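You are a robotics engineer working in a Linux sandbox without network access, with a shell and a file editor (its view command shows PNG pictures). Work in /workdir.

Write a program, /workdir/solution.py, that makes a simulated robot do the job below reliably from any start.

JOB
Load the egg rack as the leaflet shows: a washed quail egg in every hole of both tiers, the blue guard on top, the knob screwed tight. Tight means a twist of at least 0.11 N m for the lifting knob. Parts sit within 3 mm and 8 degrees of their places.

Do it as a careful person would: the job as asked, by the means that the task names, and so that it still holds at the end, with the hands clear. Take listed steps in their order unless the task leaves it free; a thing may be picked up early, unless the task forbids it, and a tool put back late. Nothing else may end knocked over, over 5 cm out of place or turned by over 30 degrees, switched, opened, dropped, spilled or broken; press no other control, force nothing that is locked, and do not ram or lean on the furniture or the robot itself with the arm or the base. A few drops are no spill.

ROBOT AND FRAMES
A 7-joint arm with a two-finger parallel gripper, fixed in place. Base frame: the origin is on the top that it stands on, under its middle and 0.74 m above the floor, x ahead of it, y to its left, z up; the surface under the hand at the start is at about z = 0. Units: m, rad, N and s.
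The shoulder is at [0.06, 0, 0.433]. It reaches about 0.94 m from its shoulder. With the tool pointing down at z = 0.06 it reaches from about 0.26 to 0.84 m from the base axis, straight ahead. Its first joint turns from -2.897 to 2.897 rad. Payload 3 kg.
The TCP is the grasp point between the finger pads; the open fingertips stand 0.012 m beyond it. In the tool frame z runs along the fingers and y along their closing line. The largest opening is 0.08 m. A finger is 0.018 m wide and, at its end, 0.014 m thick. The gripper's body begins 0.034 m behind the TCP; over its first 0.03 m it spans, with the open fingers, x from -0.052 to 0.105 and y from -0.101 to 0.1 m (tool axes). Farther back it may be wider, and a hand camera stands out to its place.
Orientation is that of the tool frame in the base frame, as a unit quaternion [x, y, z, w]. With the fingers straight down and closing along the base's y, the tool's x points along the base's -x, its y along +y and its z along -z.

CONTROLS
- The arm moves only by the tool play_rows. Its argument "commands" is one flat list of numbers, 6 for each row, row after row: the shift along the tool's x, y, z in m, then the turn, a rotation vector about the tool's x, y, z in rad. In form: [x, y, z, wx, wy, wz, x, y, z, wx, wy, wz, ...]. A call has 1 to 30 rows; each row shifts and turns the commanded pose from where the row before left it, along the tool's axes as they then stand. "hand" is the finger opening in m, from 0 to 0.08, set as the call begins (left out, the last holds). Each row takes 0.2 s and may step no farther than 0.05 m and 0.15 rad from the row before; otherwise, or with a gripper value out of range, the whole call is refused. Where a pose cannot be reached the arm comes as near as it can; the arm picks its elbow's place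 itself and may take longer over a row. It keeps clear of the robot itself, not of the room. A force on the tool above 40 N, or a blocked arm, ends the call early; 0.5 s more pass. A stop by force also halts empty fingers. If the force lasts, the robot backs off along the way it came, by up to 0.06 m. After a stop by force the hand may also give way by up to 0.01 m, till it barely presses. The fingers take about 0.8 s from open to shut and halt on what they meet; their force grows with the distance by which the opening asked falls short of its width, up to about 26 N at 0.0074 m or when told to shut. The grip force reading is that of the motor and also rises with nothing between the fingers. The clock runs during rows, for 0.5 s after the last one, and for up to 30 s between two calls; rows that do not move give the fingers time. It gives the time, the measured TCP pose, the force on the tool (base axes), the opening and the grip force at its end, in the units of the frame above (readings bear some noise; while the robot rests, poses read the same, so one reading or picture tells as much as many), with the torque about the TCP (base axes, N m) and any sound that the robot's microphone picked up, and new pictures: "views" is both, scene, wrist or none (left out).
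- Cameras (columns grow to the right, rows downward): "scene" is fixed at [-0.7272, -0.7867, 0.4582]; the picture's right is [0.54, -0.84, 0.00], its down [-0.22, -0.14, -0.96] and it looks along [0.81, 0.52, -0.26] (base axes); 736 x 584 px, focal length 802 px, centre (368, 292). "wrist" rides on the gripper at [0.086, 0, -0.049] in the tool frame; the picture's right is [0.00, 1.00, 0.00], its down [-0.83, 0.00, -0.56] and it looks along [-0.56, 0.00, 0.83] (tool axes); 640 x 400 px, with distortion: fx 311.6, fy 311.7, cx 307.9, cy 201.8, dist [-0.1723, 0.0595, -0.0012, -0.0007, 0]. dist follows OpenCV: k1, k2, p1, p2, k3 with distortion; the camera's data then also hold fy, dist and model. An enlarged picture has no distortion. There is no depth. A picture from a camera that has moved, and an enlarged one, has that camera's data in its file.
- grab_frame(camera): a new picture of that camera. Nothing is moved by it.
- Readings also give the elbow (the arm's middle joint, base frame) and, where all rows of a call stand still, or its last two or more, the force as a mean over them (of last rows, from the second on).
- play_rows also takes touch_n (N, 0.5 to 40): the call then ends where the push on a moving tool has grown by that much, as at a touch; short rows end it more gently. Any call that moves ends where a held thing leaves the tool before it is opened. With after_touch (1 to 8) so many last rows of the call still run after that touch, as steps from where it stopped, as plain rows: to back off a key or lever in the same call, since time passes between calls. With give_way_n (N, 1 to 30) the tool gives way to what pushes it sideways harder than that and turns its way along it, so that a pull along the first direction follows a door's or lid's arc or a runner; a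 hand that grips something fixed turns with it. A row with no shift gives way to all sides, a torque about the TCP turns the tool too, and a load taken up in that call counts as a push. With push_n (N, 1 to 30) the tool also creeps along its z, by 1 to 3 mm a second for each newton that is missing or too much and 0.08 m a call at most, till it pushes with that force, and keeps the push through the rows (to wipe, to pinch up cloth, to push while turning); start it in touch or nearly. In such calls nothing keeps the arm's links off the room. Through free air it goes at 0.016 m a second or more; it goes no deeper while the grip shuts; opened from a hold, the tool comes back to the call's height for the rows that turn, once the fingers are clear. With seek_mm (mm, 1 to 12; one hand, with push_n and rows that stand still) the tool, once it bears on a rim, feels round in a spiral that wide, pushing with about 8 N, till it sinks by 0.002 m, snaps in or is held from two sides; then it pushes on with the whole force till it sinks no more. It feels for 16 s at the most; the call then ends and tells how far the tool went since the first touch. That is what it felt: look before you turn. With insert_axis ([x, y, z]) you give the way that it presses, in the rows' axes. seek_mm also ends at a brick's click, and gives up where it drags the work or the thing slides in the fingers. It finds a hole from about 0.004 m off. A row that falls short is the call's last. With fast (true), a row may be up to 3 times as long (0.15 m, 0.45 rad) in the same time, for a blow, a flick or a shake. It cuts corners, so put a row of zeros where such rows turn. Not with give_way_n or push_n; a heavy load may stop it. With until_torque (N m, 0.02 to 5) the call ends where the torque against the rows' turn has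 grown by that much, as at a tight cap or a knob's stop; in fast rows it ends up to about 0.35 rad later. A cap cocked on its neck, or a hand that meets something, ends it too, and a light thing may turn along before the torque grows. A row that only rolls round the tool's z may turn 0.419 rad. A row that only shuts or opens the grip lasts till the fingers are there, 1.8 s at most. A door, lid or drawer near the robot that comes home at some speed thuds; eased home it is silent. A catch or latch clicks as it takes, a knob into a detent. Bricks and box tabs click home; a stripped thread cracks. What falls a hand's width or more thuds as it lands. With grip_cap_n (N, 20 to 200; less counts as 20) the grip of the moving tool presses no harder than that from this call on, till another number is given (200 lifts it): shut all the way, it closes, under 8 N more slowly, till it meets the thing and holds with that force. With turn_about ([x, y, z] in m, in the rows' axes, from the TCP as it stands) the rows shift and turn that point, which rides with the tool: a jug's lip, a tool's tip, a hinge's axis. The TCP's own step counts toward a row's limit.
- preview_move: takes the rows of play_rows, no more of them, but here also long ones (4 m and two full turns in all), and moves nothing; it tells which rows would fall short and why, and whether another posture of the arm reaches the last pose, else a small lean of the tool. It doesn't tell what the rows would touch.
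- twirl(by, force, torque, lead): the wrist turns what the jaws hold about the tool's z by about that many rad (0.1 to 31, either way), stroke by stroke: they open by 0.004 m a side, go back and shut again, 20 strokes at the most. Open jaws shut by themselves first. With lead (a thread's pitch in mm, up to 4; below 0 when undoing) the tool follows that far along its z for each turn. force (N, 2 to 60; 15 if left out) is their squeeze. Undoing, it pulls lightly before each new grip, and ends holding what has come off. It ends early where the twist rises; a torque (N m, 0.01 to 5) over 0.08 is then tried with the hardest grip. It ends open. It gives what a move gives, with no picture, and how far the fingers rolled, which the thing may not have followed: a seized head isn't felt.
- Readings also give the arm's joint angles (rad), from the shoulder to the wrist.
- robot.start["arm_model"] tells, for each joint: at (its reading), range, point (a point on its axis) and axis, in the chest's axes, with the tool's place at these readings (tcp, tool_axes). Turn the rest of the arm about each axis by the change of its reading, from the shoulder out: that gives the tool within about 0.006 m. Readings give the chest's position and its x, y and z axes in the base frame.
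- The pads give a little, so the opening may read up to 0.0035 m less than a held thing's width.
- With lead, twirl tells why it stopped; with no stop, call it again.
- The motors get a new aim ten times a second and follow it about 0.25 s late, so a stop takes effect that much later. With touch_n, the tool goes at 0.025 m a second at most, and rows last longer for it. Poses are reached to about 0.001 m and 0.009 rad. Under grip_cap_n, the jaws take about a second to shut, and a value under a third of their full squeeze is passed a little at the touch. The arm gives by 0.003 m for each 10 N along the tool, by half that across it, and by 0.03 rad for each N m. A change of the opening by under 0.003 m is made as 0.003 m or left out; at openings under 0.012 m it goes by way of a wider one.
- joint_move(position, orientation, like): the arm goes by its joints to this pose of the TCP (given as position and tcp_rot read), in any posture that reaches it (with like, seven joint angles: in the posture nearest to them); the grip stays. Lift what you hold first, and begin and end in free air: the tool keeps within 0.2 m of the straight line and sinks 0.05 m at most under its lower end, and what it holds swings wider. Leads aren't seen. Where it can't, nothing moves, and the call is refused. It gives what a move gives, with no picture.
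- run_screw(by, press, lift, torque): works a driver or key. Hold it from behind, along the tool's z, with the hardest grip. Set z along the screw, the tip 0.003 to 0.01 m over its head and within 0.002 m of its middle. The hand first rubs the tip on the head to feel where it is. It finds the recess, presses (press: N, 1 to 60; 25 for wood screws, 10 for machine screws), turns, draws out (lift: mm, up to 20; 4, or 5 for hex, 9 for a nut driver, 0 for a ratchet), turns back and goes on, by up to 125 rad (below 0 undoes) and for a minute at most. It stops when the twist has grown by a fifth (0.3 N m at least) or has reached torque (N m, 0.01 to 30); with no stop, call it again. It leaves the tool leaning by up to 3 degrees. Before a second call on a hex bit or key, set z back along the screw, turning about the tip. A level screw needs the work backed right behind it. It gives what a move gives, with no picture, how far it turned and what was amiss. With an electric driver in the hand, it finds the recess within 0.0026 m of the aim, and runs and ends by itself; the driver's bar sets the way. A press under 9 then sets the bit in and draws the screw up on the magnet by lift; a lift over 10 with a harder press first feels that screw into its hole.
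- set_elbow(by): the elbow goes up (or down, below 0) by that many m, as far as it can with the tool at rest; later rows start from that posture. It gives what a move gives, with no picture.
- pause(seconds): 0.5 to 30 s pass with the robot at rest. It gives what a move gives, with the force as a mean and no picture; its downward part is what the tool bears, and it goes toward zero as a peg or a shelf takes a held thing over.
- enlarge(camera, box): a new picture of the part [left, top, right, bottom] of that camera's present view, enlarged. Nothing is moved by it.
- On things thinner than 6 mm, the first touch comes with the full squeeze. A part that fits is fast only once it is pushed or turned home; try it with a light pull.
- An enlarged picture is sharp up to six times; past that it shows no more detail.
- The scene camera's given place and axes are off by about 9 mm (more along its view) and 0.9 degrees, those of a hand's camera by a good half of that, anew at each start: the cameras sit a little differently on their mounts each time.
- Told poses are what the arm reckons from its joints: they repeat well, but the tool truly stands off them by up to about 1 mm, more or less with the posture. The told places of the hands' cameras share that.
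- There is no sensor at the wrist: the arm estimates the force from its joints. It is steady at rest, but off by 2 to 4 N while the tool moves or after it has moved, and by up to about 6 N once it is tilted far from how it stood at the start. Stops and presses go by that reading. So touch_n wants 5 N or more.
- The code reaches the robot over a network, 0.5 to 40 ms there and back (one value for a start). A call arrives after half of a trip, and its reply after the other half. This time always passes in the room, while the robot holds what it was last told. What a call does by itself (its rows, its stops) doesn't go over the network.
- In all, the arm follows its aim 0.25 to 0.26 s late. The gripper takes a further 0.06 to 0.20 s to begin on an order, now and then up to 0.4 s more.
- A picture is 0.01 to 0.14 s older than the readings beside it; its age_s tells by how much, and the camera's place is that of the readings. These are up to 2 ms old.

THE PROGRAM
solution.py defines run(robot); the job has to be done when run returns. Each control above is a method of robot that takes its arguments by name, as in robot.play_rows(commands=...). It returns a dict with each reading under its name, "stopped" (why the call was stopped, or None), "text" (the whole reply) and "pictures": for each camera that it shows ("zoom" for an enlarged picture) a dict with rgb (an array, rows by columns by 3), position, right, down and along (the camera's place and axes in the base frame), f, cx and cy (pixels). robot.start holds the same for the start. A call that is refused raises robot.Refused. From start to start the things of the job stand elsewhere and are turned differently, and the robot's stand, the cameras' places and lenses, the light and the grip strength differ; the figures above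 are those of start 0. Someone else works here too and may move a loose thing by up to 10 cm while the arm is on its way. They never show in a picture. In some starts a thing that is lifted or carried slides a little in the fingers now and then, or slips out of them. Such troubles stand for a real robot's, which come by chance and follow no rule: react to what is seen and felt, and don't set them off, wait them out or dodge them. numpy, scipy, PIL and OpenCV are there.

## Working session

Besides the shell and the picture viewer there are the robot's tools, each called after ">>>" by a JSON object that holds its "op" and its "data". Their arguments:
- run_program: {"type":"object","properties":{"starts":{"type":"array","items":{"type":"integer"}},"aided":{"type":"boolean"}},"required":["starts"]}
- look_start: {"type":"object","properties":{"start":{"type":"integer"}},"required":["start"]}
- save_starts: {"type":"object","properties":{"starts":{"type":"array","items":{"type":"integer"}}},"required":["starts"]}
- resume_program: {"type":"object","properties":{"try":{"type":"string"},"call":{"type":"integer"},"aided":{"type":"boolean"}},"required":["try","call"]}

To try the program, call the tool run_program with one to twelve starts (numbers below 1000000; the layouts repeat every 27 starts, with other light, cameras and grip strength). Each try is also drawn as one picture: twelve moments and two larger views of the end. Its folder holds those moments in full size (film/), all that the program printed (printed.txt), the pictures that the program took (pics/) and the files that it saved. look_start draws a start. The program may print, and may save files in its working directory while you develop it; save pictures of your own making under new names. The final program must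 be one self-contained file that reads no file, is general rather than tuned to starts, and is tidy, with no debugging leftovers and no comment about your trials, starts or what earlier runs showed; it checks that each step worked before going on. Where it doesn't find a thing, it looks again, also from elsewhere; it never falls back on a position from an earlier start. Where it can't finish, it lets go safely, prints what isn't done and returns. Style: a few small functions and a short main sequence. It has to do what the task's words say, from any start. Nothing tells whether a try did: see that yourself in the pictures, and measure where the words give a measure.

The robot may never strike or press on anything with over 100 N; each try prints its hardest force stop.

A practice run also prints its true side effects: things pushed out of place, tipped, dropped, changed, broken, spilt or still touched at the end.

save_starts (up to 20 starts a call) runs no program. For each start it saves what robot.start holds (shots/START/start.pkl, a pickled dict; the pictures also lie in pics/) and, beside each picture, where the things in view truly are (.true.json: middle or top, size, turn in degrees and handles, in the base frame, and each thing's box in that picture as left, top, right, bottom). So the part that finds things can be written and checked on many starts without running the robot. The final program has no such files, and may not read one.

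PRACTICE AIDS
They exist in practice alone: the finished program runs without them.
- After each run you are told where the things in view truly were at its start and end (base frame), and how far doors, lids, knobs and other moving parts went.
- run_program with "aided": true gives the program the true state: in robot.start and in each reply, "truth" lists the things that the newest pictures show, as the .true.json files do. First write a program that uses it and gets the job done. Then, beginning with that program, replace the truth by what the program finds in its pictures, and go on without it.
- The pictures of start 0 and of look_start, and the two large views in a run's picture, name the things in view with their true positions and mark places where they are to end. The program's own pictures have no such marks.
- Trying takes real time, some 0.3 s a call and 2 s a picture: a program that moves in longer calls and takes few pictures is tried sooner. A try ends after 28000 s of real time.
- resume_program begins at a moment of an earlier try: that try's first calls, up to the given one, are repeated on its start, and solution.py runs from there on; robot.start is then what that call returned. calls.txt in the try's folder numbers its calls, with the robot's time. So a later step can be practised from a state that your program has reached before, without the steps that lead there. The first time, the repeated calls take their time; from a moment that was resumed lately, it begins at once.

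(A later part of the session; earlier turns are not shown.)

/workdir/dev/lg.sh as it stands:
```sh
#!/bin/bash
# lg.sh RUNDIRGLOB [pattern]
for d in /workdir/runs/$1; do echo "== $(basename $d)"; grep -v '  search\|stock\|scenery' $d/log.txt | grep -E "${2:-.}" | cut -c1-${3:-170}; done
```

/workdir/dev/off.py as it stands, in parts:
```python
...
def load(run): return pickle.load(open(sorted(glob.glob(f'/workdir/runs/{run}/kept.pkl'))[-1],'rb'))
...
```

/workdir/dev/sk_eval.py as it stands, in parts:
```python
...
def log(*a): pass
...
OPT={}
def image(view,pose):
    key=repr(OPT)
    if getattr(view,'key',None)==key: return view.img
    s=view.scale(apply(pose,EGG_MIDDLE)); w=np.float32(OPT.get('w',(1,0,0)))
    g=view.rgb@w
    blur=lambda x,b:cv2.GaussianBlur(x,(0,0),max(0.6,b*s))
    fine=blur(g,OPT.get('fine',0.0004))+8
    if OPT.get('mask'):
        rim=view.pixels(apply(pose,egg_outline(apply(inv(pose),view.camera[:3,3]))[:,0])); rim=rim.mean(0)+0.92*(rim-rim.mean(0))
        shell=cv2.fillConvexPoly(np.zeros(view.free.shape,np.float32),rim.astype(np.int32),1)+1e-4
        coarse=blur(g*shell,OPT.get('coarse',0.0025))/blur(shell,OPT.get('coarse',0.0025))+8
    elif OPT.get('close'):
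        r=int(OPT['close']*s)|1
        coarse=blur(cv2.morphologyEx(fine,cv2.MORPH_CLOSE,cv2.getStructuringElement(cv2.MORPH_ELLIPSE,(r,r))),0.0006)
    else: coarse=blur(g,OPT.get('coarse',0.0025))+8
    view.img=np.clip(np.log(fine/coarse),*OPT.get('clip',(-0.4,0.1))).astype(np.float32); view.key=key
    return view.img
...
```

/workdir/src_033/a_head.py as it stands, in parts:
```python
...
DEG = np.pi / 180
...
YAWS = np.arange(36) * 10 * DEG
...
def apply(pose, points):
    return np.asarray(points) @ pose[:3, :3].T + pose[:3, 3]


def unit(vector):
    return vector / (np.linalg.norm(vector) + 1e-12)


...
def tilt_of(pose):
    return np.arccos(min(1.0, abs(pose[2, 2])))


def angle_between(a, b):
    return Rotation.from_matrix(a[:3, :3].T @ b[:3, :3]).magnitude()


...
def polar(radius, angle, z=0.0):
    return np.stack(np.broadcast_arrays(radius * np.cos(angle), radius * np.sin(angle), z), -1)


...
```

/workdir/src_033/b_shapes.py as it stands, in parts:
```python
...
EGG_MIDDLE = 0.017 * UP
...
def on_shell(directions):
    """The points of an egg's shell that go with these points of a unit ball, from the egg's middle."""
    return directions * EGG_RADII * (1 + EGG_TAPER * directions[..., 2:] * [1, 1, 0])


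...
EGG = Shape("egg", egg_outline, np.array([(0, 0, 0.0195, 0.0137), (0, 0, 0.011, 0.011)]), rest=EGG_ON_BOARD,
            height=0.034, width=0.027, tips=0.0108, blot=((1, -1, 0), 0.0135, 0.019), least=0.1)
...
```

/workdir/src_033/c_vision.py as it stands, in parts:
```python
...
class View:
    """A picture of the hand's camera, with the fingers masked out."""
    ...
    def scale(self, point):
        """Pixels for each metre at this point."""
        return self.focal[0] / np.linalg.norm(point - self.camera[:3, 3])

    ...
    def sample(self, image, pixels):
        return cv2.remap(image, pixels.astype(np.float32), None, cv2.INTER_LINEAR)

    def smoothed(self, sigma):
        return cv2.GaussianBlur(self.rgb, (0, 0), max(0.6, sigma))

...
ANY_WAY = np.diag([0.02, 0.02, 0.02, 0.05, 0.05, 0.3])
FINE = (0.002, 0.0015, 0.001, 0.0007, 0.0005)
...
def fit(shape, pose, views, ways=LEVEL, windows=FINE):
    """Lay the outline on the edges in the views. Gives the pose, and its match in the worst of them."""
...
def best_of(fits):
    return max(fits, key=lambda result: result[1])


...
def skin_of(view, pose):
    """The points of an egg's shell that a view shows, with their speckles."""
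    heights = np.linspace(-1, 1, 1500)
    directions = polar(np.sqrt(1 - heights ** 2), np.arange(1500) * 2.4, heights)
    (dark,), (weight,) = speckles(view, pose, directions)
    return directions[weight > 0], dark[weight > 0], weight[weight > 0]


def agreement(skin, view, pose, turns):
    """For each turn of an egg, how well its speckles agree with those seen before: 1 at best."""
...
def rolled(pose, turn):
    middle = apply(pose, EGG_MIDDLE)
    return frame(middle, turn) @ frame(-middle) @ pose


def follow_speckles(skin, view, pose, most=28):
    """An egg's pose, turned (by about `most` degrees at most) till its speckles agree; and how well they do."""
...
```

```bash
cd /workdir && python3 - <<'E'
s=open('dev/sk_eval.py').read()
s=s.replace("""    s=view.scale(apply(pose,EGG_MIDDLE)); w=""","""    if OPT.get('mix'):
        s=view.scale(apply(pose,EGG_MIDDLE))
        fine,coarse=(view.smoothed(b*s)+8 for b in (OPT.get('fine',0.0004),OPT.get('coarse',0.0025)))
        if OPT.get('close'):
            r=int(OPT['close']*s)|1
            coarse=cv2.GaussianBlur(cv2.morphologyEx(fine,cv2.MORPH_CLOSE,cv2.getStructuringElement(cv2.MORPH_RECT,(r,r))),(0,0),0.0008*s)
        top,ramp=OPT['mix']
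        w=coarse**2*np.clip((top-coarse)/ramp,0.001,1)**2
        r=np.log(fine/coarse)*np.float32(OPT.get('gain',(1,1,1)))
        view.img=np.clip((r*w).sum(2)/w.sum(2),*OPT.get('clip',(-0.4,0.1))).astype(np.float32); view.key=key
        return view.img
    s=view.scale(apply(pose,EGG_MIDDLE)); w=""")
open('dev/sk_eval.py','w').write(s)
E
export OMP_NUM_THREADS=1 OPENBLAS_NUM_THREADS=1; time python3 dev/sk_eval.py "dict(mix=dict(mix=(230,50)),mix2=dict(mix=(230,50),coarse=0.0015),mix3=dict(mix=(230,50),coarse=0.0015,clip=(-0.15,0.1)),mix4=dict(mix=(230,50),coarse=0.001,clip=(-0.08,0.05)),cl=dict(mix=(240,50),close=0.008),cl2=dict(mix=(240,50),close=0.008,clip=(-0.2,0.1)))" 3
```

```text
mix      rest 143 bias 0.40 rms 1.04 mad 0.65 score [0.72 0.74 0.81 0.91] worst [('304', 89, 0, 2.8, 0.86), ('210', 125, 15, 12.4, 0.91), ('210', 91, 1, 3.6, 0.91)]
mix      315  21 bias 4.88 rms 10.12 mad 2.00 score [0.36 0.38 0.42 0.71] worst [('315', 165, 5, 35.1, 0.54), ('315', 87, 7, 31.7, 0.42), ('315', 164, 5, 27.9, 0.61)]
mix2     rest 143 bias 0.34 rms 0.89 mad 0.58 score [0.75 0.82 0.85 0.92] worst [('210', 125, 15, 12.4, 0.9), ('304', 89, 0, 2.3, 0.86), ('120', 38, 3, 1.0, 0.94)]
mix2     315  21 bias 0.54 rms 2.25 mad 1.50 score [0.44 0.47 0.52 0.73] worst [('315', 87, 7, 1.0, 0.61), ('315', 86, 7, 1.1, 0.61), ('315', 92, 1, 3.1, 0.55)]
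mix3     rest 143 bias 0.34 rms 0.85 mad 0.50 score [0.75 0.81 0.85 0.91] worst [('210', 125, 15, 12.7, 0.88), ('304', 89, 0, 2.3, 0.85), ('300', 25, 0, 2.0, 0.92)]
mix3     315  21 bias 0.55 rms 2.26 mad 1.44 score [0.44 0.47 0.51 0.73] worst [('315', 87, 7, 1.0, 0.6), ('315', 86, 7, 1.1, 0.61), ('315', 166, 5, 7.0, 0.51)]
mix4     rest 143 bias 0.36 rms 0.86 mad 0.60 score [0.69 0.82 0.86 0.91] worst [('210', 125, 15, 12.4, 0.86), ('304', 89, 0, 2.3, 0.86), ('118', 65, 2, 3.9, 0.87)]
mix4     315  21 bias 0.51 rms 2.13 mad 1.50 score [0.48 0.5  0.55 0.72] worst [('315', 87, 7, 1.1, 0.69), ('315', 86, 7, 1.6, 0.69), ('315', 30, 1, 3.0, 0.77)]
cl       rest 143 bias 0.71 rms 1.56 mad 0.88 score [0.53 0.65 0.8  0.91] worst [('224', 76, 0, 5.4, 0.92), ('307', 86, 13, 8.2, 0.86), ('110', 30, 0, 4.0, 0.94)]
cl       315  21 bias 7.01 rms 12.59 mad 2.50 score [0.39 0.45 0.54 0.71] worst [('315', 91, 1, 41.3, 0.67), ('315', 86, 7, 38.2, 0.54), ('315', 87, 7, 28.0, 0.53)]
cl2      rest 143 bias 0.80 rms 2.99 mad 0.79 score [0.48 0.51 0.71 0.84] worst [('t63', 89, 2, 33.7, 0.48), ('224', 76, 0, 4.4, 0.89), ('307', 86, 13, 8.8, 0.76)]
cl2      315  21 bias 11.78 rms 18.63 mad 3.04 score [0.38 0.42 0.51 0.68] worst [('315', 92, 1, 40.9, 0.63), ('315', 93, 1, 40.7, 0.53), ('315', 91, 1, 38.0, 0.68)]
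real	2m39.701s
user	5m8.608s
sys	0m0.602s
```

```bash
cd /workdir && export OMP_NUM_THREADS=1 OPENBLAS_NUM_THREADS=1; time python3 dev/sk_eval.py "dict(a=dict(mix=(230,50),coarse=0.0012,clip=(-0.12,0.08)),b=dict(mix=(250,50),coarse=0.0012,clip=(-0.12,0.08)),c=dict(mix=(210,50),coarse=0.0012,clip=(-0.12,0.08)),d=dict(mix=(230,50),coarse=0.0012,clip=(-0.12,0.08),f0=0.5),e=dict(mix=(230,50),coarse=0.0012,fine=0.0006,clip=(-0.08,0.05)),f=dict(w=(.2,.3,.5),coarse=0.0012,clip=(-0.12,0.08)),g=dict(mix=(230,50),coarse=0.0012,clip=(-0.06,0.06)))" 3; python3 - <<'E'
import pickle
V,R=pickle.load(open('/workdir/dev/sk_res.pkl','rb'))
for r in R:
    if '315' in r[0]: print(r[1],r[2],r[4],' | '.join('%4.1f %.2f'%x[:2] for x in r[5]))
E
```

```text
a        rest 143 bias 0.33 rms 0.85 mad 0.54 score [0.72 0.81 0.86 0.91] worst [('210', 125, 15, 12.4, 0.88), ('304', 89, 0, 2.3, 0.86), ('307', 84, 13, 14.7, 0.9)]
a        315  21 bias 0.61 rms 2.19 mad 1.44 score [0.47 0.49 0.54 0.74] worst [('315', 87, 7, 1.1, 0.66), ('315', 86, 7, 1.6, 0.66), ('315', 30, 1, 3.0, 0.77)]
b        rest 143 bias 0.33 rms 0.85 mad 0.54 score [0.72 0.81 0.86 0.91] worst [('210', 125, 15, 12.4, 0.88), ('304', 89, 0, 2.3, 0.86), ('307', 84, 13, 14.7, 0.91)]
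b        315  21 bias 0.64 rms 2.20 mad 1.44 score [0.45 0.47 0.51 0.73] worst [('315', 87, 7, 1.1, 0.67), ('315', 86, 7, 1.6, 0.66), ('315', 92, 1, 3.0, 0.55)]
c        rest 143 bias 0.33 rms 0.86 mad 0.57 score [0.71 0.81 0.85 0.91] worst [('210', 125, 15, 12.4, 0.87), ('304', 89, 0, 2.3, 0.86), ('307', 84, 13, 14.7, 0.89)]
c        315  21 bias 0.51 rms 2.04 mad 1.12 score [0.44 0.47 0.51 0.73] worst [('315', 87, 7, 1.6, 0.63), ('315', 86, 7, 1.8, 0.67), ('315', 30, 1, 3.0, 0.78)]
d        rest 143 bias 0.36 rms 0.92 mad 0.71 score [0.68 0.76 0.81 0.91] worst [('210', 125, 15, 12.2, 0.88), ('304', 77, 0, 2.0, 0.86), ('120', 38, 3, 1.1, 0.93)]
d        315  21 bias 0.49 rms 2.27 mad 1.48 score [0.46 0.49 0.54 0.74] worst [('315', 86, 7, 0.5, 0.61), ('315', 87, 7, 1.4, 0.65), ('315', 64, 0, 2.5, 0.74)]
e        rest 143 bias 0.33 rms 0.85 mad 0.53 score [0.73 0.81 0.85 0.91] worst [('304', 89, 0, 2.3, 0.85), ('210', 125, 15, 12.7, 0.87), ('300', 25, 0, 2.0, 0.92)]
e        315  21 bias 0.43 rms 2.21 mad 1.25 score [0.47 0.48 0.53 0.73] worst [('315', 87, 7, 1.0, 0.63), ('315', 86, 7, 1.1, 0.63), ('315', 219, 0, 2.1, 0.82)]
f        rest 143 bias 0.33 rms 0.86 mad 0.56 score [0.71 0.78 0.84 0.9 ] worst [('210', 125, 15, 12.4, 0.86), ('304', 89, 0, 2.3, 0.83), ('118', 65, 2, 3.9, 0.85)]
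f        315  21 bias 0.68 rms 2.14 mad 1.50 score [0.44 0.45 0.54 0.72] worst [('315', 86, 7, 1.6, 0.63), ('315', 87, 7, 1.8, 0.62), ('315', 30, 1, 3.5, 0.75)]
g        rest 143 bias 0.31 rms 0.82 mad 0.50 score [0.69 0.77 0.82 0.89] worst [('210', 125, 15, 12.7, 0.82), ('304', 89, 0, 2.3, 0.83), ('307', 84, 13, 14.9, 0.9)]
g        315  21 bias 0.52 rms 2.14 mad 1.24 score [0.45 0.46 0.5  0.68] worst [('315', 86, 7, 1.4, 0.6), ('315', 87, 7, 1.5, 0.62), ('315', 30, 1, 3.1, 0.75)]
26 29 1  1.6 0.81 |  2.0 0.79 |  1.6 0.82 |  1.1 0.76 |  1.6 0.81 |  1.6 0.81 |  1.6 0.79
26 30 1  3.0 0.77 |  3.0 0.76 |  3.0 0.78 |  2.6 0.71 |  3.0 0.78 |  3.5 0.75 |  3.1 0.75
37 40 2  2.2 0.88 |  2.2 0.88 |  2.2 0.87 |  2.2 0.83 |  2.2 0.88 |  2.7 0.86 |  2.2 0.84
49 52 1  2.5 0.90 |  2.1 0.88 |  2.5 0.90 |  2.1 0.90 |  1.8 0.90 |  2.5 0.90 |  2.8 0.88
58 61 0  0.7 0.85 |  0.5 0.84 |  0.5 0.84 |  0.0 0.86 |  0.0 0.83 |  0.5 0.84 |  0.7 0.77
58 62 0  0.5 0.84 |  0.5 0.84 |  0.0 0.84 |  0.0 0.86 |  0.0 0.83 |  0.5 0.84 |  0.0 0.76
58 63 0  1.4 0.81 |  1.4 0.82 |  1.1 0.79 |  1.4 0.83 |  1.4 0.80 |  1.1 0.82 |  1.1 0.73
58 64 0  1.4 0.74 |  1.6 0.75 |  1.1 0.73 |  2.5 0.74 |  1.1 0.73 |  2.1 0.72 |  2.0 0.68
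83 86 7  1.6 0.66 |  1.6 0.66 |  1.8 0.67 |  0.5 0.61 |  1.1 0.63 |  1.6 0.63 |  1.4 0.60
83 87 7  1.1 0.66 |  1.1 0.67 |  1.6 0.63 |  1.4 0.65 |  1.0 0.63 |  1.8 0.62 |  1.5 0.62
88 91 1  2.4 0.54 |  2.4 0.54 |  2.0 0.51 |  2.5 0.53 |  2.2 0.53 |  2.1 0.54 |  1.8 0.50
88 92 1  3.0 0.57 |  3.0 0.55 |  2.5 0.56 |  2.5 0.54 |  3.0 0.56 |  3.0 0.55 |  2.1 0.54
88 93 1  1.8 0.53 |  2.1 0.50 |  1.8 0.50 |  2.5 0.59 |  2.3 0.51 |  1.8 0.48 |  2.2 0.48
88 94 1  2.0 0.47 |  2.0 0.45 |  2.0 0.44 |  2.1 0.46 |  1.1 0.47 |  2.0 0.44 |  1.0 0.45
103 106 4  4.9 0.90 |  4.9 0.90 |  4.9 0.90 |  4.9 0.87 |  4.9 0.89 |  4.7 0.89 |  4.7 0.86
161 164 5  7.0 0.65 |  7.0 0.66 |  7.0 0.64 |  6.5 0.76 |  6.5 0.63 |  7.0 0.65 |  7.0 0.59
161 165 5  7.0 0.58 |  7.0 0.58 |  6.5 0.56 |  6.0 0.72 |  6.5 0.55 |  7.0 0.56 |  7.0 0.54
161 166 5  6.5 0.54 |  6.5 0.51 |  7.0 0.58 |  6.5 0.60 |  7.0 0.54 |  7.0 0.55 |  7.0 0.52
161 167 5  6.7 0.62 |  6.6 0.62 |  6.7 0.61 |  6.7 0.74 |  6.5 0.60 |  6.6 0.61 |  6.5 0.54
184 187 1  1.8 0.74 |  2.3 0.73 |  1.4 0.75 |  2.3 0.75 |  1.6 0.75 |  1.8 0.73 |  1.6 0.70
216 219 0  1.6 0.82 |  1.5 0.84 |  1.5 0.82 |  2.1 0.87 |  2.1 0.82 |  1.5 0.81 |  1.5 0.78
real	2m55.321s
user	5m37.946s
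sys	0m2.881s
```

```bash
cd /workdir && cat > dev/tieryaw.py <<'E'
import pickle,glob,sys,numpy as np
for f in sorted(sum((glob.glob(f'/workdir/runs/{p}/kept.pkl') for p in sys.argv[1:]),[])):
    K=pickle.load(open(f,'rb'))['kept']; foot=None; H={}
    for k in K:
        T=k['truth'] or []
        foot=next((t for t in T if t['name']=='egg rack foot'),None)
        if not foot: continue
        for t in T:
            if t['name'] in('egg tier','blue egg guard') and np.linalg.norm(np.subtract(t['centre'],foot['centre'])[:2])<0.002 and round(t['centre'][2],3) in (0.04,0.041,0.042,0.088,0.089,0.09,0.113,0.114,0.115):
                h=H.setdefault(round(t['centre'][2]/0.024),[]); d=int((t['yaw']-foot['yaw']+30)%60-30)
                if not h or h[-1]!=d: h.append(d)
    if H: print(f.split('/')[-2],' | '.join('%d..%d (%d..%d)'%(H[k][0],H[k][-1],min(H[k]),max(H[k])) for k in sorted(H)))
E
python3 dev/tieryaw.py '051*' '059*' '067*' '072*'
```

```text
051_start108 -1..-2 (-2..-1) | -1..-2 (-2..0) | -1..-1 (-1..-1)
051_start109 -1..-8 (-8..-1) | -1..0 (-1..0) | -1..0 (-1..0)
051_start110 1..2 (0..2) | 1..0 (0..1) | 1..1 (1..1)
051_start112 -1..1 (-1..1) | -1..-2 (-3..-1) | -1..-1 (-1..-1)
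051_start113 -1..-1 (-3..-1) | -1..1 (-2..1) | -1..-1 (-1..-1)
051_start114 -1..1 (-1..1) | -1..-3 (-3..-1) | -1..-2 (-2..-1)
051_start115 0..0 (-1..0) | 0..1 (0..2) | 0..0 (0..0)
051_start117 -1..0 (-1..1) | 0..0 (-1..1) | -1..-1 (-1..-1)
051_start118 -1..-1 (-3..-1) | -1..-1 (-1..1) | -1..-1 (-1..-1)
051_start119 -2..1 (-2..1) | -2..-3 (-4..-2) | -3..-2 (-3..-2)
051_start120 1..1 (-4..1) | 1..3 (1..3) | 0..1 (0..1)
051_start121 0..2 (0..2) | -1..-1 (-2..0) | 0..0 (-1..0)
059_start102 -2..-2 (-2..-1) | -1..-3 (-3..-1) | -2..-2 (-2..-2)
059_start210 -1..2 (-1..2) | -1..0 (-2..1) | -1..-1 (-1..-1)
059_start213 -1..-4 (-4..-1) | -1..-2 (-2..0) | -1..-1 (-1..-1)
059_start222 -1..-1 (-2..0) | -1..1 (-1..2) | -2..-2 (-2..-2)
059_start224 -2..3 (-2..4) | -2..0 (-2..2) | -2..-3 (-3..-2)
059_start225 -2..0 (-2..1) | -2..-1 (-2..0) | -2..-2 (-2..-1)
059_start228 1..4 (1..5) | 2..1 (1..2) | 2..1 (1..2)
059_start63 -1..-4 (-5..0) | -1..0 (-2..0) | -1..-1 (-1..0)
067_start224 1..2 (0..2) | 1..0 (0..3) | 1..1 (0..1)
067_start300 -1..0 (-2..0) | 0..2 (0..2) | -1..-1 (-1..-1)
067_start301 0..2 (0..2) | -1..1 (-1..1) | 0..0 (0..0)
067_start302 -2..1 (-2..2) | -1..0 (-1..2) | -1..-1 (-1..-1)
067_start303 1..1 (1..3) | 1..-2 (-2..1) | 1..0 (0..1)
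067_start304 -1..-1 (-2..-1) | -1..-1 (-2..0) | -1..-1 (-1..0)
067_start305 0..1 (0..1) | 0..1 (-1..1) | 0..0 (0..0)
067_start306 0..-3 (-4..0) | -1..-2 (-3..0) | -1..0 (-1..0)
067_start307 -1..-3 (-3..-1) | -1..-4 (-4..-1) | -1..-2 (-2..-1)
067_start308 0..-1 (-2..1) | 0..0 (-1..1) | 0..0 (0..0)
072_start313 -1..-1 (-2..0) | -1..1 (-1..1) | -1..0 (-1..0)
072_start315 0..9 (-4..9)
072_start342 0..-2 (-2..0) | 0..-2 (-2..0) | 0..0 (0..0)
```

```bash
cd /workdir && cat > dev/tieryaw2.py <<'E'
import pickle,glob,sys,numpy as np
for f in sorted(sum((glob.glob(f'/workdir/runs/{p}/kept.pkl') for p in sys.argv[1:]),[])):
    K=pickle.load(open(f,'rb'))['kept']; foot=None; H={}
    for k in K:
        T=k['truth'] or []
        foot=next((t for t in T if t['name']=='egg rack foot'),None)
        if not foot: continue
        for t in T:
            if t['name'] in('egg tier',) and np.linalg.norm(np.subtract(t['centre'],foot['centre'])[:2])<0.002 and round(t['centre'][2],3) in (0.04,0.041,0.042,0.088,0.089,0.09):
                h=H.setdefault(round(t['centre'][2]/0.024),[]); d=(int(t['yaw']-foot['yaw']+30)%60-30,int(foot['yaw']))
                if not h or h[-1][1:]!=d: h.append((len(k['mounted']),)+d)
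    print(f.split('/')[-2])
    for k in sorted(H): print('   ',' '.join('m%d:%d(f%d)'%x for x in H[k]))
E
python3 dev/tieryaw2.py '051_start109' '059_start63' '059_start228' '059_start224' 067_start307 059_start213; dev/lg.sh 051_start109 'TROUBLE|sight rack|post|followed' 110
```

```text
051_start109
    m1:-1(f-84) m3:-2(f-84) m3:-4(f-84) m4:-5(f-84) m6:-7(f-84) m7:-8(f-84) m17:-8(f-88)
    m9:-1(f-84) m11:0(f-84) m12:-1(f-84) m14:0(f-84) m17:0(f-88)
059_start213
    m1:-1(f96) m2:-2(f96) m1:-3(f96) m2:-2(f96) m6:-3(f96) m7:-4(f96) m17:-3(f96) m17:-4(f98)
    m9:-1(f96) m11:0(f96) m14:-1(f96) m15:-2(f96) m17:-1(f96) m17:-2(f96) m17:-2(f98)
059_start224
    m1:-2(f135) m2:-1(f135) m3:0(f135) m5:1(f135) m7:3(f135) m6:4(f135) m7:3(f135)
    m9:-2(f135) m10:-1(f135) m11:0(f135) m13:2(f135) m12:1(f135) m13:2(f135) m14:1(f135) m17:0(f135)
059_start228
    m1:1(f-91) m2:2(f-91) m1:3(f-91) m5:4(f-91) m6:3(f-91) m7:4(f-91) m6:3(f-91) m7:4(f-91) m7:5(f-91) m17:4(f-91)
    m9:2(f-91) m11:1(f-91) m13:2(f-91) m14:1(f-91)
059_start63
    m1:-1(f-135) m2:0(f-135) m6:-1(f-135) m6:-3(f-135) m7:-5(f-135) m6:-4(f-135) m7:-5(f-135) m17:-4(f-136) m17:-4(f-133)
    m9:-1(f-135) m10:-2(f-135) m11:-1(f-135) m12:-2(f-135) m13:0(f-135) m14:-1(f-135) m17:0(f-136) m17:0(f-133)
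067_start307
    m1:-1(f22) m6:-2(f22) m17:-3(f26)
    m9:-1(f22) m11:-2(f22) m14:-3(f22) m17:-4(f26)
== 051_start109
 69 TROUBLE can't find the rack
 84 post (421.9 154.2 0.0 y-24.2 t0.0) 0.74 pic 20,21,22
 89 sight rack (421.8 154.1 0.0 y-24.2 t0.0) match 0.73 moved 0.14 pic 23
110 post (391.7 171.5 0.0 y-24.9 t0.0) 0.71 pic 25,26,27
133 sight rack (391.3 172.0 0.0 y-24.9 t0.0) match 0.65 moved 0.70 pic 32
160 sight rack (391.5 171.5 0.0 y-25.1 t0.0) match 0.86 moved 0.52 pic 36
180 TROUBLE the egg stood askew
188 sight rack (391.6 171.8 0.0 y-24.9 t0.0) match 0.87 moved 0.26 pic 41
213 sight rack (392.0 171.5 0.0 y-25.0 t0.0) match 0.85 moved 0.51 pic 45
238 sight rack (391.8 172.0 0.0 y-25.8 t0.0) match 0.90 moved 0.59 pic 49
246 TROUBLE the egg does not come to rest in its place
254 sight rack (391.8 172.3 0.0 y-27.8 t0.0) match 0.88 moved 0.32 pic 53
274 TROUBLE the egg stood askew
282 sight rack (391.7 172.0 0.0 y-28.2 t0.0) match 0.87 moved 0.35 pic 58
307 sight rack (391.7 171.6 0.0 y-29.4 t0.0) match 0.86 moved 0.35 pic 62
332 sight rack (391.9 171.6 0.0 y-29.5 t0.0) match 0.80 moved 0.16 pic 66
357 sight rack (391.6 171.6 0.0 y-31.0 t0.0) match 0.81 moved 0.29 pic 70
415 sight rack (391.7 172.1 0.0 y-32.2 t0.0) match 0.72 moved 0.57 pic 80
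440 sight rack (391.3 172.0 0.0 y-32.1 t0.0) match 0.75 moved 0.39 pic 84
466 sight rack (392.2 171.8 0.0 y-24.7 t0.0) match 0.81 moved 0.94 pic 88
491 sight rack (392.5 171.7 0.0 y-25.5 t0.0) match 0.83 moved 0.27 pic 92
516 sight rack (391.9 172.2 0.0 y-24.6 t0.0) match 0.86 moved 0.69 pic 96
541 sight rack (391.9 171.8 0.0 y-24.9 t0.0) match 0.79 moved 0.36 pic 100
568 sight rack (391.6 171.8 0.0 y-24.9 t0.0) match 0.78 moved 0.27 pic 104
593 sight rack (391.5 171.6 0.0 y-24.3 t0.0) match 0.81 moved 0.25 pic 108
636 sight rack (391.9 171.2 0.0 y-23.9 t0.0) match 0.76 moved 0.50 pic 118
660 sight rack (391.6 171.6 0.0 y-24.9 t0.0) match 0.85 moved 0.46 pic 122
673 sight rack (391.7 171.6 0.0 y-24.9 t0.0) match 0.83 moved 0.11 pic 125
700 sight rack (391.8 171.7 0.0 y-24.8 t0.0) match 0.83 moved 0.08 pic 126
700   followed -0.12 9.51
725 sight rack (391.7 171.6 0.0 y-24.8 t0.0) match 0.83 moved 0.16 pic 127
725   followed 0.04 19.02
750 sight rack (391.9 171.7 0.0 y-24.9 t0.0) match 0.83 moved 0.29 pic 128
750   followed 0.10 28.52
777 sight rack (391.2 172.8 0.0 y-28.3 t0.0) match 0.85 moved 1.31 pic 129
777   followed 3.34 38.03
787 sight rack (391.5 172.8 0.0 y-28.3 t0.0) match 0.85 moved 0.34 pic 130
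787   followed 0.04 38.06
793 on post knob (390.6 172.7 121.7 y-28.3 t1.0) 0.80 off 0.89 pic 131,132
```

```bash
cd /workdir && python3 - <<'E'
import pickle,collections
C=pickle.load(open('/workdir/dev/sk_cases.pkl','rb'))
G=collections.defaultdict(list)
for c in C: G[c[0],c[1]].append((c[2],c[6]))
M={k:v for k,v in G.items() if len(v)>1}
print(len(G),len(M))
for k,v in M.items():
    if max(t for _,t in v)>7 or k[0][:3]>'055': print(k,v)
print(collections.Counter(v[0][1] for v in G.values()))
E
```

```text
475 77
('053_start210', 22) [(25, 20), (26, 20), (27, 20)]
('053_start210', 75) [(78, 61), (79, 61), (80, 61), (81, 61)]
('053_start210', 93) [(96, 53), (97, 53), (98, 53), (99, 53)]
('053_start212', 66) [(69, 18), (70, 18)]
('053_start212', 78) [(81, 52), (82, 52), (83, 52), (84, 52), (89, 52)]
('053_start213', 30) [(33, 21), (34, 21)]
('053_start214', 35) [(43, 24), (44, 24), (45, 24), (46, 24), (51, 24), (52, 24), (53, 24), (54, 24)]
('053_start214', 103) [(110, 26), (111, 26), (112, 26)]
('053_start215', 35) [(42, 16), (43, 16)]
('053_start215', 85) [(88, 43), (89, 43)]
('053_start216', 56) [(59, 40), (60, 40), (62, 40), (63, 40), (64, 40), (66, 40)]
('054_start210', 22) [(25, 24), (26, 24), (27, 24), (28, 24)]
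('054_start210', 40) [(43, 42), (44, 42), (45, 42), (46, 42), (51, 42), (52, 42), (53, 42), (54, 42)]
('054_start212', 22) [(25, 24), (26, 24), (27, 24), (28, 24), (33, 24), (34, 24), (35, 24), (36, 24)]
('054_start212', 48) [(51, 33), (52, 33), (53, 33), (54, 33), (59, 33), (60, 33), (61, 33), (62, 33), (64, 33), (65, 33), (66, 33), (67, 33), (69, 33), (70, 33), (71, 33), (72, 33), (74, 33), (75, 33), (76, 33), (77, 33), (79, 33), (80, 33), (81, 33), (82, 33), (84, 33), (85, 33), (86, 33), (87, 33), (89, 33), (90, 33), (91, 33), (92, 33), (94, 33), (95, 33), (96, 33), (97, 33), (99, 33), (100, 33), (101, 33), (102, 33), (104, 33), (105, 33), (106, 33), (107, 33)]
('054_start213', 30) [(33, 34), (34, 34), (35, 34), (36, 34)]
('054_start213', 67) [(70, 35), (71, 35), (72, 35), (73, 35), (78, 35), (79, 35), (80, 35), (81, 35)]
('054_start213', 89) [(92, 46), (93, 46), (94, 46), (95, 46)]
('054_start213', 102) [(105, 65), (106, 65), (107, 65), (108, 65)]
('054_start214', 35) [(38, 26), (39, 26), (40, 26), (41, 26)]
('054_start214', 48) [(51, 23), (52, 23), (53, 23), (54, 23)]
('054_start214', 61) [(64, 48), (65, 48), (66, 48), (67, 48)]
('054_start214', 83) [(87, 55), (88, 55), (89, 55), (90, 55)]
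('054_start215', 26) [(29, 19), (30, 19), (31, 19), (32, 19)]
('054_start215', 39) [(42, 30), (43, 30), (44, 30), (45, 30)]
('054_start215', 60) [(63, 30), (64, 30), (65, 30), (66, 30)]
('054_start215', 90) [(93, 44), (94, 44), (95, 44), (96, 44)]
('054_start216', 31) [(34, 8), (35, 8)]
('054_start216', 42) [(45, 40), (46, 40), (47, 40), (48, 40), (53, 40), (54, 40), (55, 40), (56, 40)]
('054_start216', 63) [(66, 47), (67, 47), (68, 47), (69, 47), (74, 47), (75, 47), (76, 47), (77, 47), (79, 47), (80, 47), (81, 47), (82, 47), (84, 47), (85, 47), (86, 47), (87, 47), (89, 47), (90, 47), (91, 47), (92, 39)]
('054_start216', 114) [(117, 52), (118, 52), (119, 52), (120, 52)]
('055_start210', 22) [(25, 20), (26, 20), (27, 20), (28, 20), (33, 20), (34, 20), (35, 20), (36, 20)]
('055_start210', 43) [(46, 19), (47, 19), (48, 19), (49, 19)]
('055_start210', 56) [(59, 48), (60, 48), (61, 48), (62, 48), (64, 48), (65, 48), (66, 48), (67, 48), (69, 48), (70, 48), (71, 48), (72, 48)]
('055_start210', 85) [(88, 57), (89, 57), (90, 57), (91, 57)]
('055_start212', 22) [(25, 17), (26, 17), (27, 17), (28, 17)]
('055_start212', 40) [(43, 38), (44, 38), (45, 38), (46, 38), (51, 38), (52, 38), (53, 38), (54, 38), (56, 38), (57, 38), (58, 38), (59, 38), (61, 38), (62, 38), (63, 38), (64, 38), (66, 38), (67, 38), (68, 38), (69, 38), (71, 38), (72, 38), (73, 38), (74, 38), (76, 38), (77, 38), (78, 38), (79, 38), (81, 38), (82, 38), (83, 38), (84, 38), (86, 38), (87, 38), (88, 38), (89, 38), (91, 38), (92, 38), (93, 38), (94, 38), (96, 38), (97, 38), (98, 38), (99, 38)]
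('055_start213', 30) [(33, 26), (34, 26), (35, 26), (36, 26)]
('055_start213', 43) [(46, 44), (47, 44), (48, 44), (54, 44), (55, 44), (56, 44), (57, 44)]
('055_start213', 81) [(84, 48), (85, 48), (86, 48), (87, 48), (92, 48), (93, 48), (94, 48), (95, 48)]
('055_start213', 107) [(110, 67), (111, 67), (112, 67), (113, 67), (118, 67), (119, 67), (120, 67), (121, 67)]
('055_start217', 29) [(32, 31), (33, 31), (34, 31), (35, 31), (40, 31), (41, 31), (42, 31), (43, 31)]
('055_start217', 50) [(53, 36), (54, 36), (55, 36), (56, 36)]
('055_start217', 92) [(95, 53), (96, 53), (97, 53), (98, 53)]
('055_start218', 27) [(30, 26), (31, 26), (32, 26), (33, 26)]
('055_start218', 40) [(43, 34), (44, 34), (45, 34), (46, 34)]
('055_start218', 55) [(58, 45), (59, 45), (60, 45), (61, 45), (63, 45), (64, 45), (65, 45), (66, 45), (68, 45), (69, 45), (70, 45), (71, 45), (73, 45), (74, 45), (75, 45), (76, 45), (78, 45), (79, 45), (80, 45), (81, 45), (83, 45), (84, 45), (85, 45), (86, 45), (88, 45), (89, 45), (90, 45), (91, 45), (93, 45), (94, 45), (95, 45), (96, 45), (98, 45), (99, 45), (100, 45), (101, 45)]
('055_start219', 26) [(29, 20), (30, 20), (31, 20), (32, 20)]
('055_start219', 39) [(42, 33), (43, 33), (44, 33), (45, 33)]
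('055_start219', 52) [(55, 40), (56, 40), (57, 40), (58, 40)]
('055_start219', 65) [(68, 65), (69, 65), (70, 65), (71, 65)]
('059_start102', 82) [(85, 6), (86, 6)]
('059_start210', 34) [(37, 12), (38, 12), (39, 12)]
('059_start210', 101) [(104, 19), (105, 19), (106, 19), (107, 19)]
('059_start210', 122) [(125, 15), (126, 15), (127, 15), (128, 15)]
('059_start63', 85) [(88, 2), (89, 2)]
('067_start300', 85) [(88, 0), (89, 0)]
('067_start306', 70) [(73, 3), (74, 3)]
('067_start307', 80) [(83, 13), (84, 13), (85, 13), (86, 13)]
('072_start315', 26) [(29, 1), (30, 1)]
('072_start315', 58) [(61, 0), (62, 0), (63, 0), (64, 0)]
('072_start315', 83) [(86, 7), (87, 7)]
('072_start315', 88) [(91, 1), (92, 1), (93, 1), (94, 1)]
('072_start315', 161) [(164, 5), (165, 5), (166, 5), (167, 5)]
Counter({1: 172, 2: 84, 0: 64, 3: 41, 4: 18, 5: 11, 26: 6, 7: 5, 6: 5, 24: 4, 16: 3, 20: 3, 30: 3, 40: 3, 48: 3, 19: 3, 8: 2, 12: 2, 53: 2, 18: 2, 52: 2, 43: 2, 33: 2, 34: 2, 65: 2, 44: 2, 11: 1, 9: 1, 25: 1, 61: 1, 29: 1, 21: 1, 37: 1, 28: 1, 27: 1, 41: 1, 42: 1, 35: 1, 46: 1, 23: 1, 55: 1, 47: 1, 57: 1, 17: 1, 38: 1, 67: 1, 31: 1, 36: 1, 39: 1, 45: 1, 15: 1, 10: 1, 13: 1})
```

```bash
cd /workdir && cp -r src src_034_before && cat > dev/sk_multi.py <<'E'
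import pickle,sys,types,collections,numpy as np,cv2
cv2.setNumThreads(1)
src=''.join(open('/workdir/src/'+f).read() for f in ('a_head.py','b_shapes.py','c_vision.py'))
def log(*a): pass
exec(src)
def view_of(k):
    p=dict(k['picture']); p['rgb']=cv2.imdecode(p['rgb'],1)
    return View(p,types.SimpleNamespace(joints=k['joints'],pose=k['tool'],opening=k['opening']),k['mount'])
old_speckles=speckles
def new_speckles(view, pose, directions, turns=np.zeros((1, 3))):
    middle, turns = apply(pose, EGG_MIDDLE), (Rotation.from_rotvec(turns).as_matrix() @ pose[:3, :3]).transpose(0, 2, 1)
    if getattr(view,'key',None)!=BL:
        fine, coarse = (view.smoothed(blur * view.scale(middle)) + 8 for blur in BL)
        trust = (coarse * np.clip((230 - coarse) / 50, 0.001, 1)) ** 2
        view.img=np.average(np.log(fine / coarse), 2, trust); view.key=BL
    pixels = view.pixels(on_shell(directions) @ turns + middle)
    facing = directions @ turns @ unit(view.camera[:3, 3] - middle)
    return (np.clip(view.sample(view.img, pixels), -0.13, 0.08), np.clip((facing - 0.6) * 4, 0, 1) * view.sample(view.free, pixels))
BL=(0.0004,0.0013)
speckles=new_speckles
def one(g):
    a=g[0][4]; va=view_of(a); skin=skin_of(va,a['marks'][0][1]); views=[view_of(c[5]) for c in g[:4]]; p0=g[0][5]['marks'][0][1]
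    near=[follow_speckles(skin,v,c[5]['marks'][0][1]) for v,c in zip(views,g)]
    pose = fit(EGG, p0, views, ANY_WAY[:3])[0]
    pose, match = best_of(fit(EGG, rolled(pose, polar(tilt * DEG, yaw)), views, ANY_WAY * [1, 1, 1, 6, 6, 1]) for tilt, yaw in product((15, 45, 75), YAWS[::4]))
    spins = np.arange(0, 360, 5)[:, None] * DEG * pose[:3, 2]
    pose = rolled(pose, spins[np.argmax(sum(agreement(skin, view, pose, spins) for view in views))])
    far=[follow_speckles(skin, view, pose, 8) for view in views]
    out=[]
    for kind,(p,s) in [('near',x) for x in near]+[('far',x) for x in far]+[('outl',(pose,match))]:
        F=[fit(EGG,p,[v],windows=FINE[1:]) for v in views]
        out.append((kind,tilt_of(p)/DEG,angle_between(p,p0)/DEG,s,[agreement(skin,v,q,np.zeros((1,3)))[0] for v,(q,m) in zip(views,F)],[m for q,m in F]))
    return g[0][0],g[0][1],g[0][6],out
if __name__=='__main__':
    C=pickle.load(open('/workdir/dev/sk_cases.pkl','rb')); G=collections.defaultdict(list)
    for c in C: G[c[0],c[1]].append(c)
    G=[g for g in G.values() if len(g)>1]; del C
    from multiprocessing import Pool
    pickle.dump(Pool(2).map(one,G,1),open('/workdir/dev/sk_multi.pkl','wb'))
E
export OMP_NUM_THREADS=1 OPENBLAS_NUM_THREADS=1; time python3 dev/sk_multi.py; python3 - <<'E'
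import pickle,numpy as np
R=pickle.load(open('/workdir/dev/sk_multi.pkl','rb'))
for n,i,t,out in sorted(R,key=lambda r:r[2]):
    s=lambda o:'%5.1f a%.2f m%.2f'%(o[1],np.mean(o[4]),np.mean(o[5]))
    b=lambda kind:max((o for o in out if o[0]==kind),key=lambda o:np.mean(o[4])+np.mean(o[5]))
    print(n[:3],n[9:],i,'v%d'%(len(out)//2),'true',t,'| first %.1f %.2f'%(out[0][1],out[0][3]),'| near',s(b('near')),'| far',s(b('far')),'| outl',s(b('outl')))
E
```

```text
054 215 69 v2 true 0 | first 0.5 0.85 | near   0.5 a0.85 m0.83 | far   0.4 a0.85 m0.83 | outl   6.6 a0.52 m0.83
067 300 85 v2 true 0 | first 1.6 0.78 | near   1.6 a0.81 m0.76 | far  10.1 a0.31 m0.76 | outl  27.3 a0.18 m0.76
072 315 58 v4 true 0 | first 0.7 0.84 | near   0.7 a0.80 m0.77 | far   0.7 a0.80 m0.77 | outl   4.7 a0.55 m0.78
053 212 46 v2 true 1 | first 0.5 0.85 | near   0.5 a0.84 m0.83 | far  14.4 a0.30 m0.84 | outl   9.4 a0.28 m0.84
053 215 80 v2 true 1 | first 1.4 0.92 | near   0.7 a0.90 m0.82 | far   0.7 a0.90 m0.82 | outl   2.9 a0.82 m0.82
053 216 95 v2 true 1 | first 1.6 0.94 | near   1.6 a0.89 m0.82 | far   0.8 a0.89 m0.81 | outl   7.1 a0.55 m0.82
054 213 62 v2 true 1 | first 1.8 0.96 | near   1.8 a0.96 m0.77 | far  15.6 a0.48 m0.76 | outl   9.8 a0.36 m0.77
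055 210 78 v2 true 1 | first 1.0 0.89 | near   1.1 a0.83 m0.82 | far   1.0 a0.83 m0.82 | outl  16.7 a0.11 m0.84
072 315 26 v2 true 1 | first 1.5 0.81 | near   1.5 a0.77 m0.82 | far   3.4 a0.76 m0.81 | outl   6.7 a0.35 m0.83
072 315 88 v4 true 1 | first 2.4 0.54 | near   2.4 a0.50 m0.77 | far   2.6 a0.51 m0.77 | outl   5.3 a0.22 m0.78
053 212 100 v2 true 2 | first 1.1 0.90 | near   1.1 a0.88 m0.84 | far   1.2 a0.88 m0.84 | outl   7.9 a0.40 m0.84
053 214 75 v2 true 2 | first 1.6 0.94 | near   1.6 a0.93 m0.79 | far   3.9 a0.75 m0.80 | outl  12.8 a0.40 m0.80
055 217 115 v2 true 2 | first 1.5 0.95 | near   1.5 a0.95 m0.80 | far   1.7 a0.95 m0.80 | outl   3.1 a0.86 m0.79
059 63 85 v2 true 2 | first 1.0 0.82 | near   2.5 a0.82 m0.82 | far   2.4 a0.82 m0.83 | outl   5.6 a0.44 m0.83
055 213 76 v2 true 3 | first 4.9 0.92 | near   4.0 a0.91 m0.79 | far   4.1 a0.92 m0.78 | outl   4.9 a0.82 m0.79
067 306 70 v2 true 3 | first 1.5 0.81 | near   1.5 a0.80 m0.82 | far   1.7 a0.82 m0.83 | outl   7.3 a0.49 m0.83
053 212 73 v2 true 4 | first 2.5 0.85 | near   3.0 a0.85 m0.83 | far   3.2 a0.85 m0.84 | outl   4.7 a0.70 m0.84
053 213 89 v2 true 4 | first 4.6 0.83 | near   5.1 a0.77 m0.83 | far  17.1 a0.60 m0.80 | outl  10.1 a0.42 m0.82
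053 210 65 v2 true 5 | first 4.6 0.92 | near   5.0 a0.92 m0.82 | far  20.1 a0.46 m0.82 | outl  19.6 a0.45 m0.82
072 315 161 v4 true 5 | first 7.0 0.64 | near   7.0 a0.58 m0.77 | far   6.4 a0.58 m0.77 | outl  10.5 a0.48 m0.78
059 102 82 v2 true 6 | first 6.0 0.84 | near   7.5 a0.84 m0.78 | far   7.6 a0.83 m0.78 | outl  11.8 a0.36 m0.79
072 315 83 v2 true 7 | first 1.1 0.64 | near   1.1 a0.63 m0.80 | far   1.4 a0.63 m0.80 | outl   9.1 a0.21 m0.81
054 216 31 v2 true 8 | first 9.8 0.92 | near   8.4 a0.90 m0.81 | far   8.9 a0.91 m0.81 | outl   9.0 a0.84 m0.81
059 210 34 v3 true 12 | first 11.7 0.90 | near  11.9 a0.90 m0.83 | far  11.5 a0.90 m0.83 | outl  14.1 a0.69 m0.83
067 307 80 v4 true 13 | first 14.7 0.93 | near  13.3 a0.81 m0.80 | far  30.9 a0.48 m0.75 | outl  24.4 a0.40 m0.80
059 210 122 v4 true 15 | first 12.4 0.88 | near  13.9 a0.88 m0.80 | far  13.7 a0.89 m0.81 | outl  17.1 a0.68 m0.81
053 215 35 v2 true 16 | first 16.4 0.88 | near  16.8 a0.83 m0.82 | far  17.1 a0.82 m0.82 | outl  18.2 a0.75 m0.82
055 212 22 v4 true 17 | first 17.4 0.90 | near  17.4 a0.84 m0.84 | far  17.0 a0.84 m0.84 | outl  21.5 a0.64 m0.84
053 212 66 v2 true 18 | first 19.5 0.87 | near  18.8 a0.85 m0.82 | far  18.2 a0.85 m0.81 | outl  22.5 a0.60 m0.82
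054 215 26 v4 true 19 | first 19.1 0.93 | near  19.1 a0.93 m0.77 | far  19.2 a0.93 m0.78 | outl  22.5 a0.79 m0.79
055 210 43 v4 true 19 | first 18.8 0.86 | near  19.8 a0.84 m0.82 | far  19.6 a0.84 m0.82 | outl  20.9 a0.82 m0.82
059 210 101 v4 true 19 | first 17.9 0.47 | near  18.6 a0.78 m0.76 | far  18.4 a0.79 m0.77 | outl  18.1 a0.64 m0.77
053 210 22 v3 true 20 | first 20.5 0.79 | near  20.5 a0.85 m0.83 | far  20.8 a0.85 m0.83 | outl  21.0 a0.84 m0.83
055 210 22 v4 true 20 | first 18.9 0.88 | near  18.9 a0.88 m0.80 | far  19.4 a0.88 m0.80 | outl  22.0 a0.78 m0.81
055 219 26 v4 true 20 | first 20.2 0.83 | near  21.6 a0.79 m0.78 | far  20.6 a0.79 m0.79 | outl  22.2 a0.36 m0.78
053 213 30 v2 true 21 | first 21.4 0.50 | near  21.4 a0.59 m0.73 | far  21.3 a0.58 m0.74 | outl  21.8 a0.41 m0.72
054 214 48 v4 true 23 | first 23.0 0.83 | near  22.8 a0.85 m0.76 | far  23.0 a0.85 m0.76 | outl  24.9 a0.77 m0.76
053 214 35 v4 true 24 | first 23.7 0.92 | near  22.8 a0.49 m0.81 | far  22.6 a0.49 m0.81 | outl  24.3 a0.44 m0.81
054 210 22 v4 true 24 | first 22.9 0.90 | near  23.1 a0.85 m0.83 | far  23.4 a0.85 m0.83 | outl  26.1 a0.75 m0.84
054 212 22 v4 true 24 | first 22.1 0.92 | near  22.1 a0.94 m0.83 | far  22.6 a0.94 m0.83 | outl  26.5 a0.81 m0.83
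053 214 103 v3 true 26 | first 30.3 0.93 | near  34.2 a0.89 m0.63 | far  38.7 a0.58 m0.67 | outl  29.0 a0.38 m0.81
054 214 35 v4 true 26 | first 25.1 0.90 | near  25.1 a0.42 m0.80 | far  25.0 a0.43 m0.80 | outl  22.9 a0.35 m0.80
055 213 30 v4 true 26 | first 26.4 0.58 | near  26.4 a0.53 m0.76 | far  25.6 a0.53 m0.78 | outl  20.9 a0.31 m0.76
055 218 27 v4 true 26 | first 24.8 0.89 | near  25.0 a0.90 m0.82 | far  24.8 a0.91 m0.82 | outl  28.0 a0.80 m0.82
054 215 39 v4 true 30 | first 27.7 0.90 | near  29.8 a0.74 m0.80 | far  29.6 a0.75 m0.81 | outl  31.6 a0.66 m0.80
054 215 60 v4 true 30 | first 28.4 0.91 | near  29.5 a0.92 m0.83 | far  29.3 a0.92 m0.83 | outl  31.4 a0.85 m0.83
055 217 29 v4 true 31 | first 32.9 0.43 | near  32.4 a0.69 m0.75 | far  31.9 a0.70 m0.75 | outl  33.5 a0.62 m0.75
054 212 48 v4 true 33 | first 23.9 0.44 | near  33.8 a0.54 m0.77 | far  33.9 a0.55 m0.77 | outl  29.7 a0.33 m0.77
055 219 39 v4 true 33 | first 30.8 0.90 | near  32.9 a0.85 m0.77 | far  32.3 a0.90 m0.81 | outl  35.1 a0.73 m0.81
054 213 30 v4 true 34 | first 33.8 0.76 | near  33.8 a0.47 m0.73 | far  34.0 a0.48 m0.74 | outl  26.6 a0.21 m0.71
055 218 40 v4 true 34 | first 35.0 0.80 | near  34.3 a0.72 m0.79 | far  22.4 a0.16 m0.75 | outl  17.5 a0.12 m0.74
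054 213 67 v4 true 35 | first 26.6 0.58 | near  36.3 a0.87 m0.79 | far  35.9 a0.88 m0.79 | outl  38.2 a0.77 m0.80
055 217 50 v4 true 36 | first 38.1 0.59 | near  35.2 a0.90 m0.77 | far  35.2 a0.91 m0.79 | outl  37.3 a0.82 m0.79
055 212 40 v4 true 38 | first 29.2 0.41 | near  37.4 a0.58 m0.79 | far  43.1 a0.14 m0.82 | outl  43.2 a0.15 m0.82
053 216 56 v4 true 40 | first 39.7 0.80 | near  39.7 a0.83 m0.80 | far  39.0 a0.84 m0.81 | outl  39.6 a0.68 m0.82
054 216 42 v4 true 40 | first 26.8 0.34 | near  27.3 a0.38 m0.62 | far  39.9 a0.46 m0.83 | outl  41.5 a0.42 m0.83
055 219 52 v4 true 40 | first 37.7 0.92 | near  38.0 a0.61 m0.72 | far  22.3 a0.50 m0.72 | outl  16.8 a0.39 m0.72
054 210 40 v4 true 42 | first 40.3 0.89 | near  38.9 a0.68 m0.76 | far  39.2 a0.68 m0.79 | outl  43.8 a0.52 m0.81
053 215 85 v2 true 43 | first 6.1 0.47 | near  42.6 a0.78 m0.80 | far  43.0 a0.92 m0.82 | outl  46.6 a0.60 m0.81
054 215 90 v4 true 44 | first 33.2 0.30 | near  28.2 a0.40 m0.72 | far  44.3 a0.65 m0.82 | outl  46.3 a0.49 m0.83
055 213 43 v4 true 44 | first 12.4 0.30 | near  31.6 a0.18 m0.63 | far  43.3 a0.26 m0.79 | outl  45.2 a0.23 m0.79
055 218 55 v4 true 45 | first 17.1 0.52 | near  20.6 a0.46 m0.72 | far  44.9 a0.89 m0.82 | outl  39.4 a0.21 m0.77
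054 213 89 v4 true 46 | first 14.8 0.40 | near  14.8 a0.26 m0.71 | far  46.1 a0.74 m0.81 | outl  45.9 a0.55 m0.81
054 216 63 v4 true 47 | first 24.2 0.36 | near  25.2 a0.27 m0.58 | far  46.6 a0.73 m0.82 | outl  48.0 a0.66 m0.82
054 214 61 v4 true 48 | first 44.8 0.88 | near  43.7 a0.52 m0.74 | far  43.8 a0.35 m0.75 | outl  38.0 a0.28 m0.73
055 210 56 v4 true 48 | first 7.4 0.42 | near  22.2 a0.44 m0.72 | far  48.0 a0.80 m0.83 | outl  51.2 a0.65 m0.84
055 213 81 v4 true 48 | first 29.8 0.31 | near  27.9 a0.35 m0.64 | far  45.0 a0.59 m0.77 | outl  51.0 a0.40 m0.78
053 212 78 v4 true 52 | first 14.8 0.41 | near  29.6 a0.48 m0.43 | far  30.9 a0.41 m0.74 | outl  42.3 a0.23 m0.75
054 216 114 v4 true 52 | first 16.8 0.37 | near  24.2 a0.36 m0.56 | far  52.2 a0.39 m0.81 | outl  57.5 a0.20 m0.82
053 210 93 v4 true 53 | first 24.2 0.89 | near  24.2 a0.86 m0.62 | far  25.3 a0.28 m0.71 | outl  27.6 a0.20 m0.72
055 217 92 v4 true 53 | first 38.0 0.37 | near  19.9 a0.46 m0.54 | far  53.9 a0.44 m0.76 | outl  51.3 a0.19 m0.73
054 214 83 v4 true 55 | first 38.5 0.32 | near  13.9 a0.31 m0.63 | far  55.6 a0.53 m0.79 | outl  48.3 a0.36 m0.76
055 210 85 v4 true 57 | first 30.6 0.28 | near  46.1 a0.35 m0.68 | far  34.6 a0.25 m0.74 | outl  39.5 a0.20 m0.75
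053 210 75 v4 true 61 | first 11.6 0.30 | near  24.6 a0.33 m0.62 | far  51.9 a0.59 m0.69 | outl  64.6 a0.24 m0.78
054 213 102 v4 true 65 | first 38.6 0.37 | near  31.4 a0.32 m0.54 | far  44.8 a0.21 m0.70 | outl  42.5 a0.12 m0.71
055 219 65 v4 true 65 | first 22.6 0.35 | near  27.8 a0.29 m0.66 | far  21.0 a0.36 m0.68 | outl  18.3 a0.25 m0.68
055 213 107 v4 true 67 | first 28.3 0.36 | near  28.3 a0.11 m0.66 | far  65.3 a0.06 m0.74 | outl  67.4 a0.06 m0.77
real	3m45.017s
user	7m20.797s
sys	0m1.024s
```

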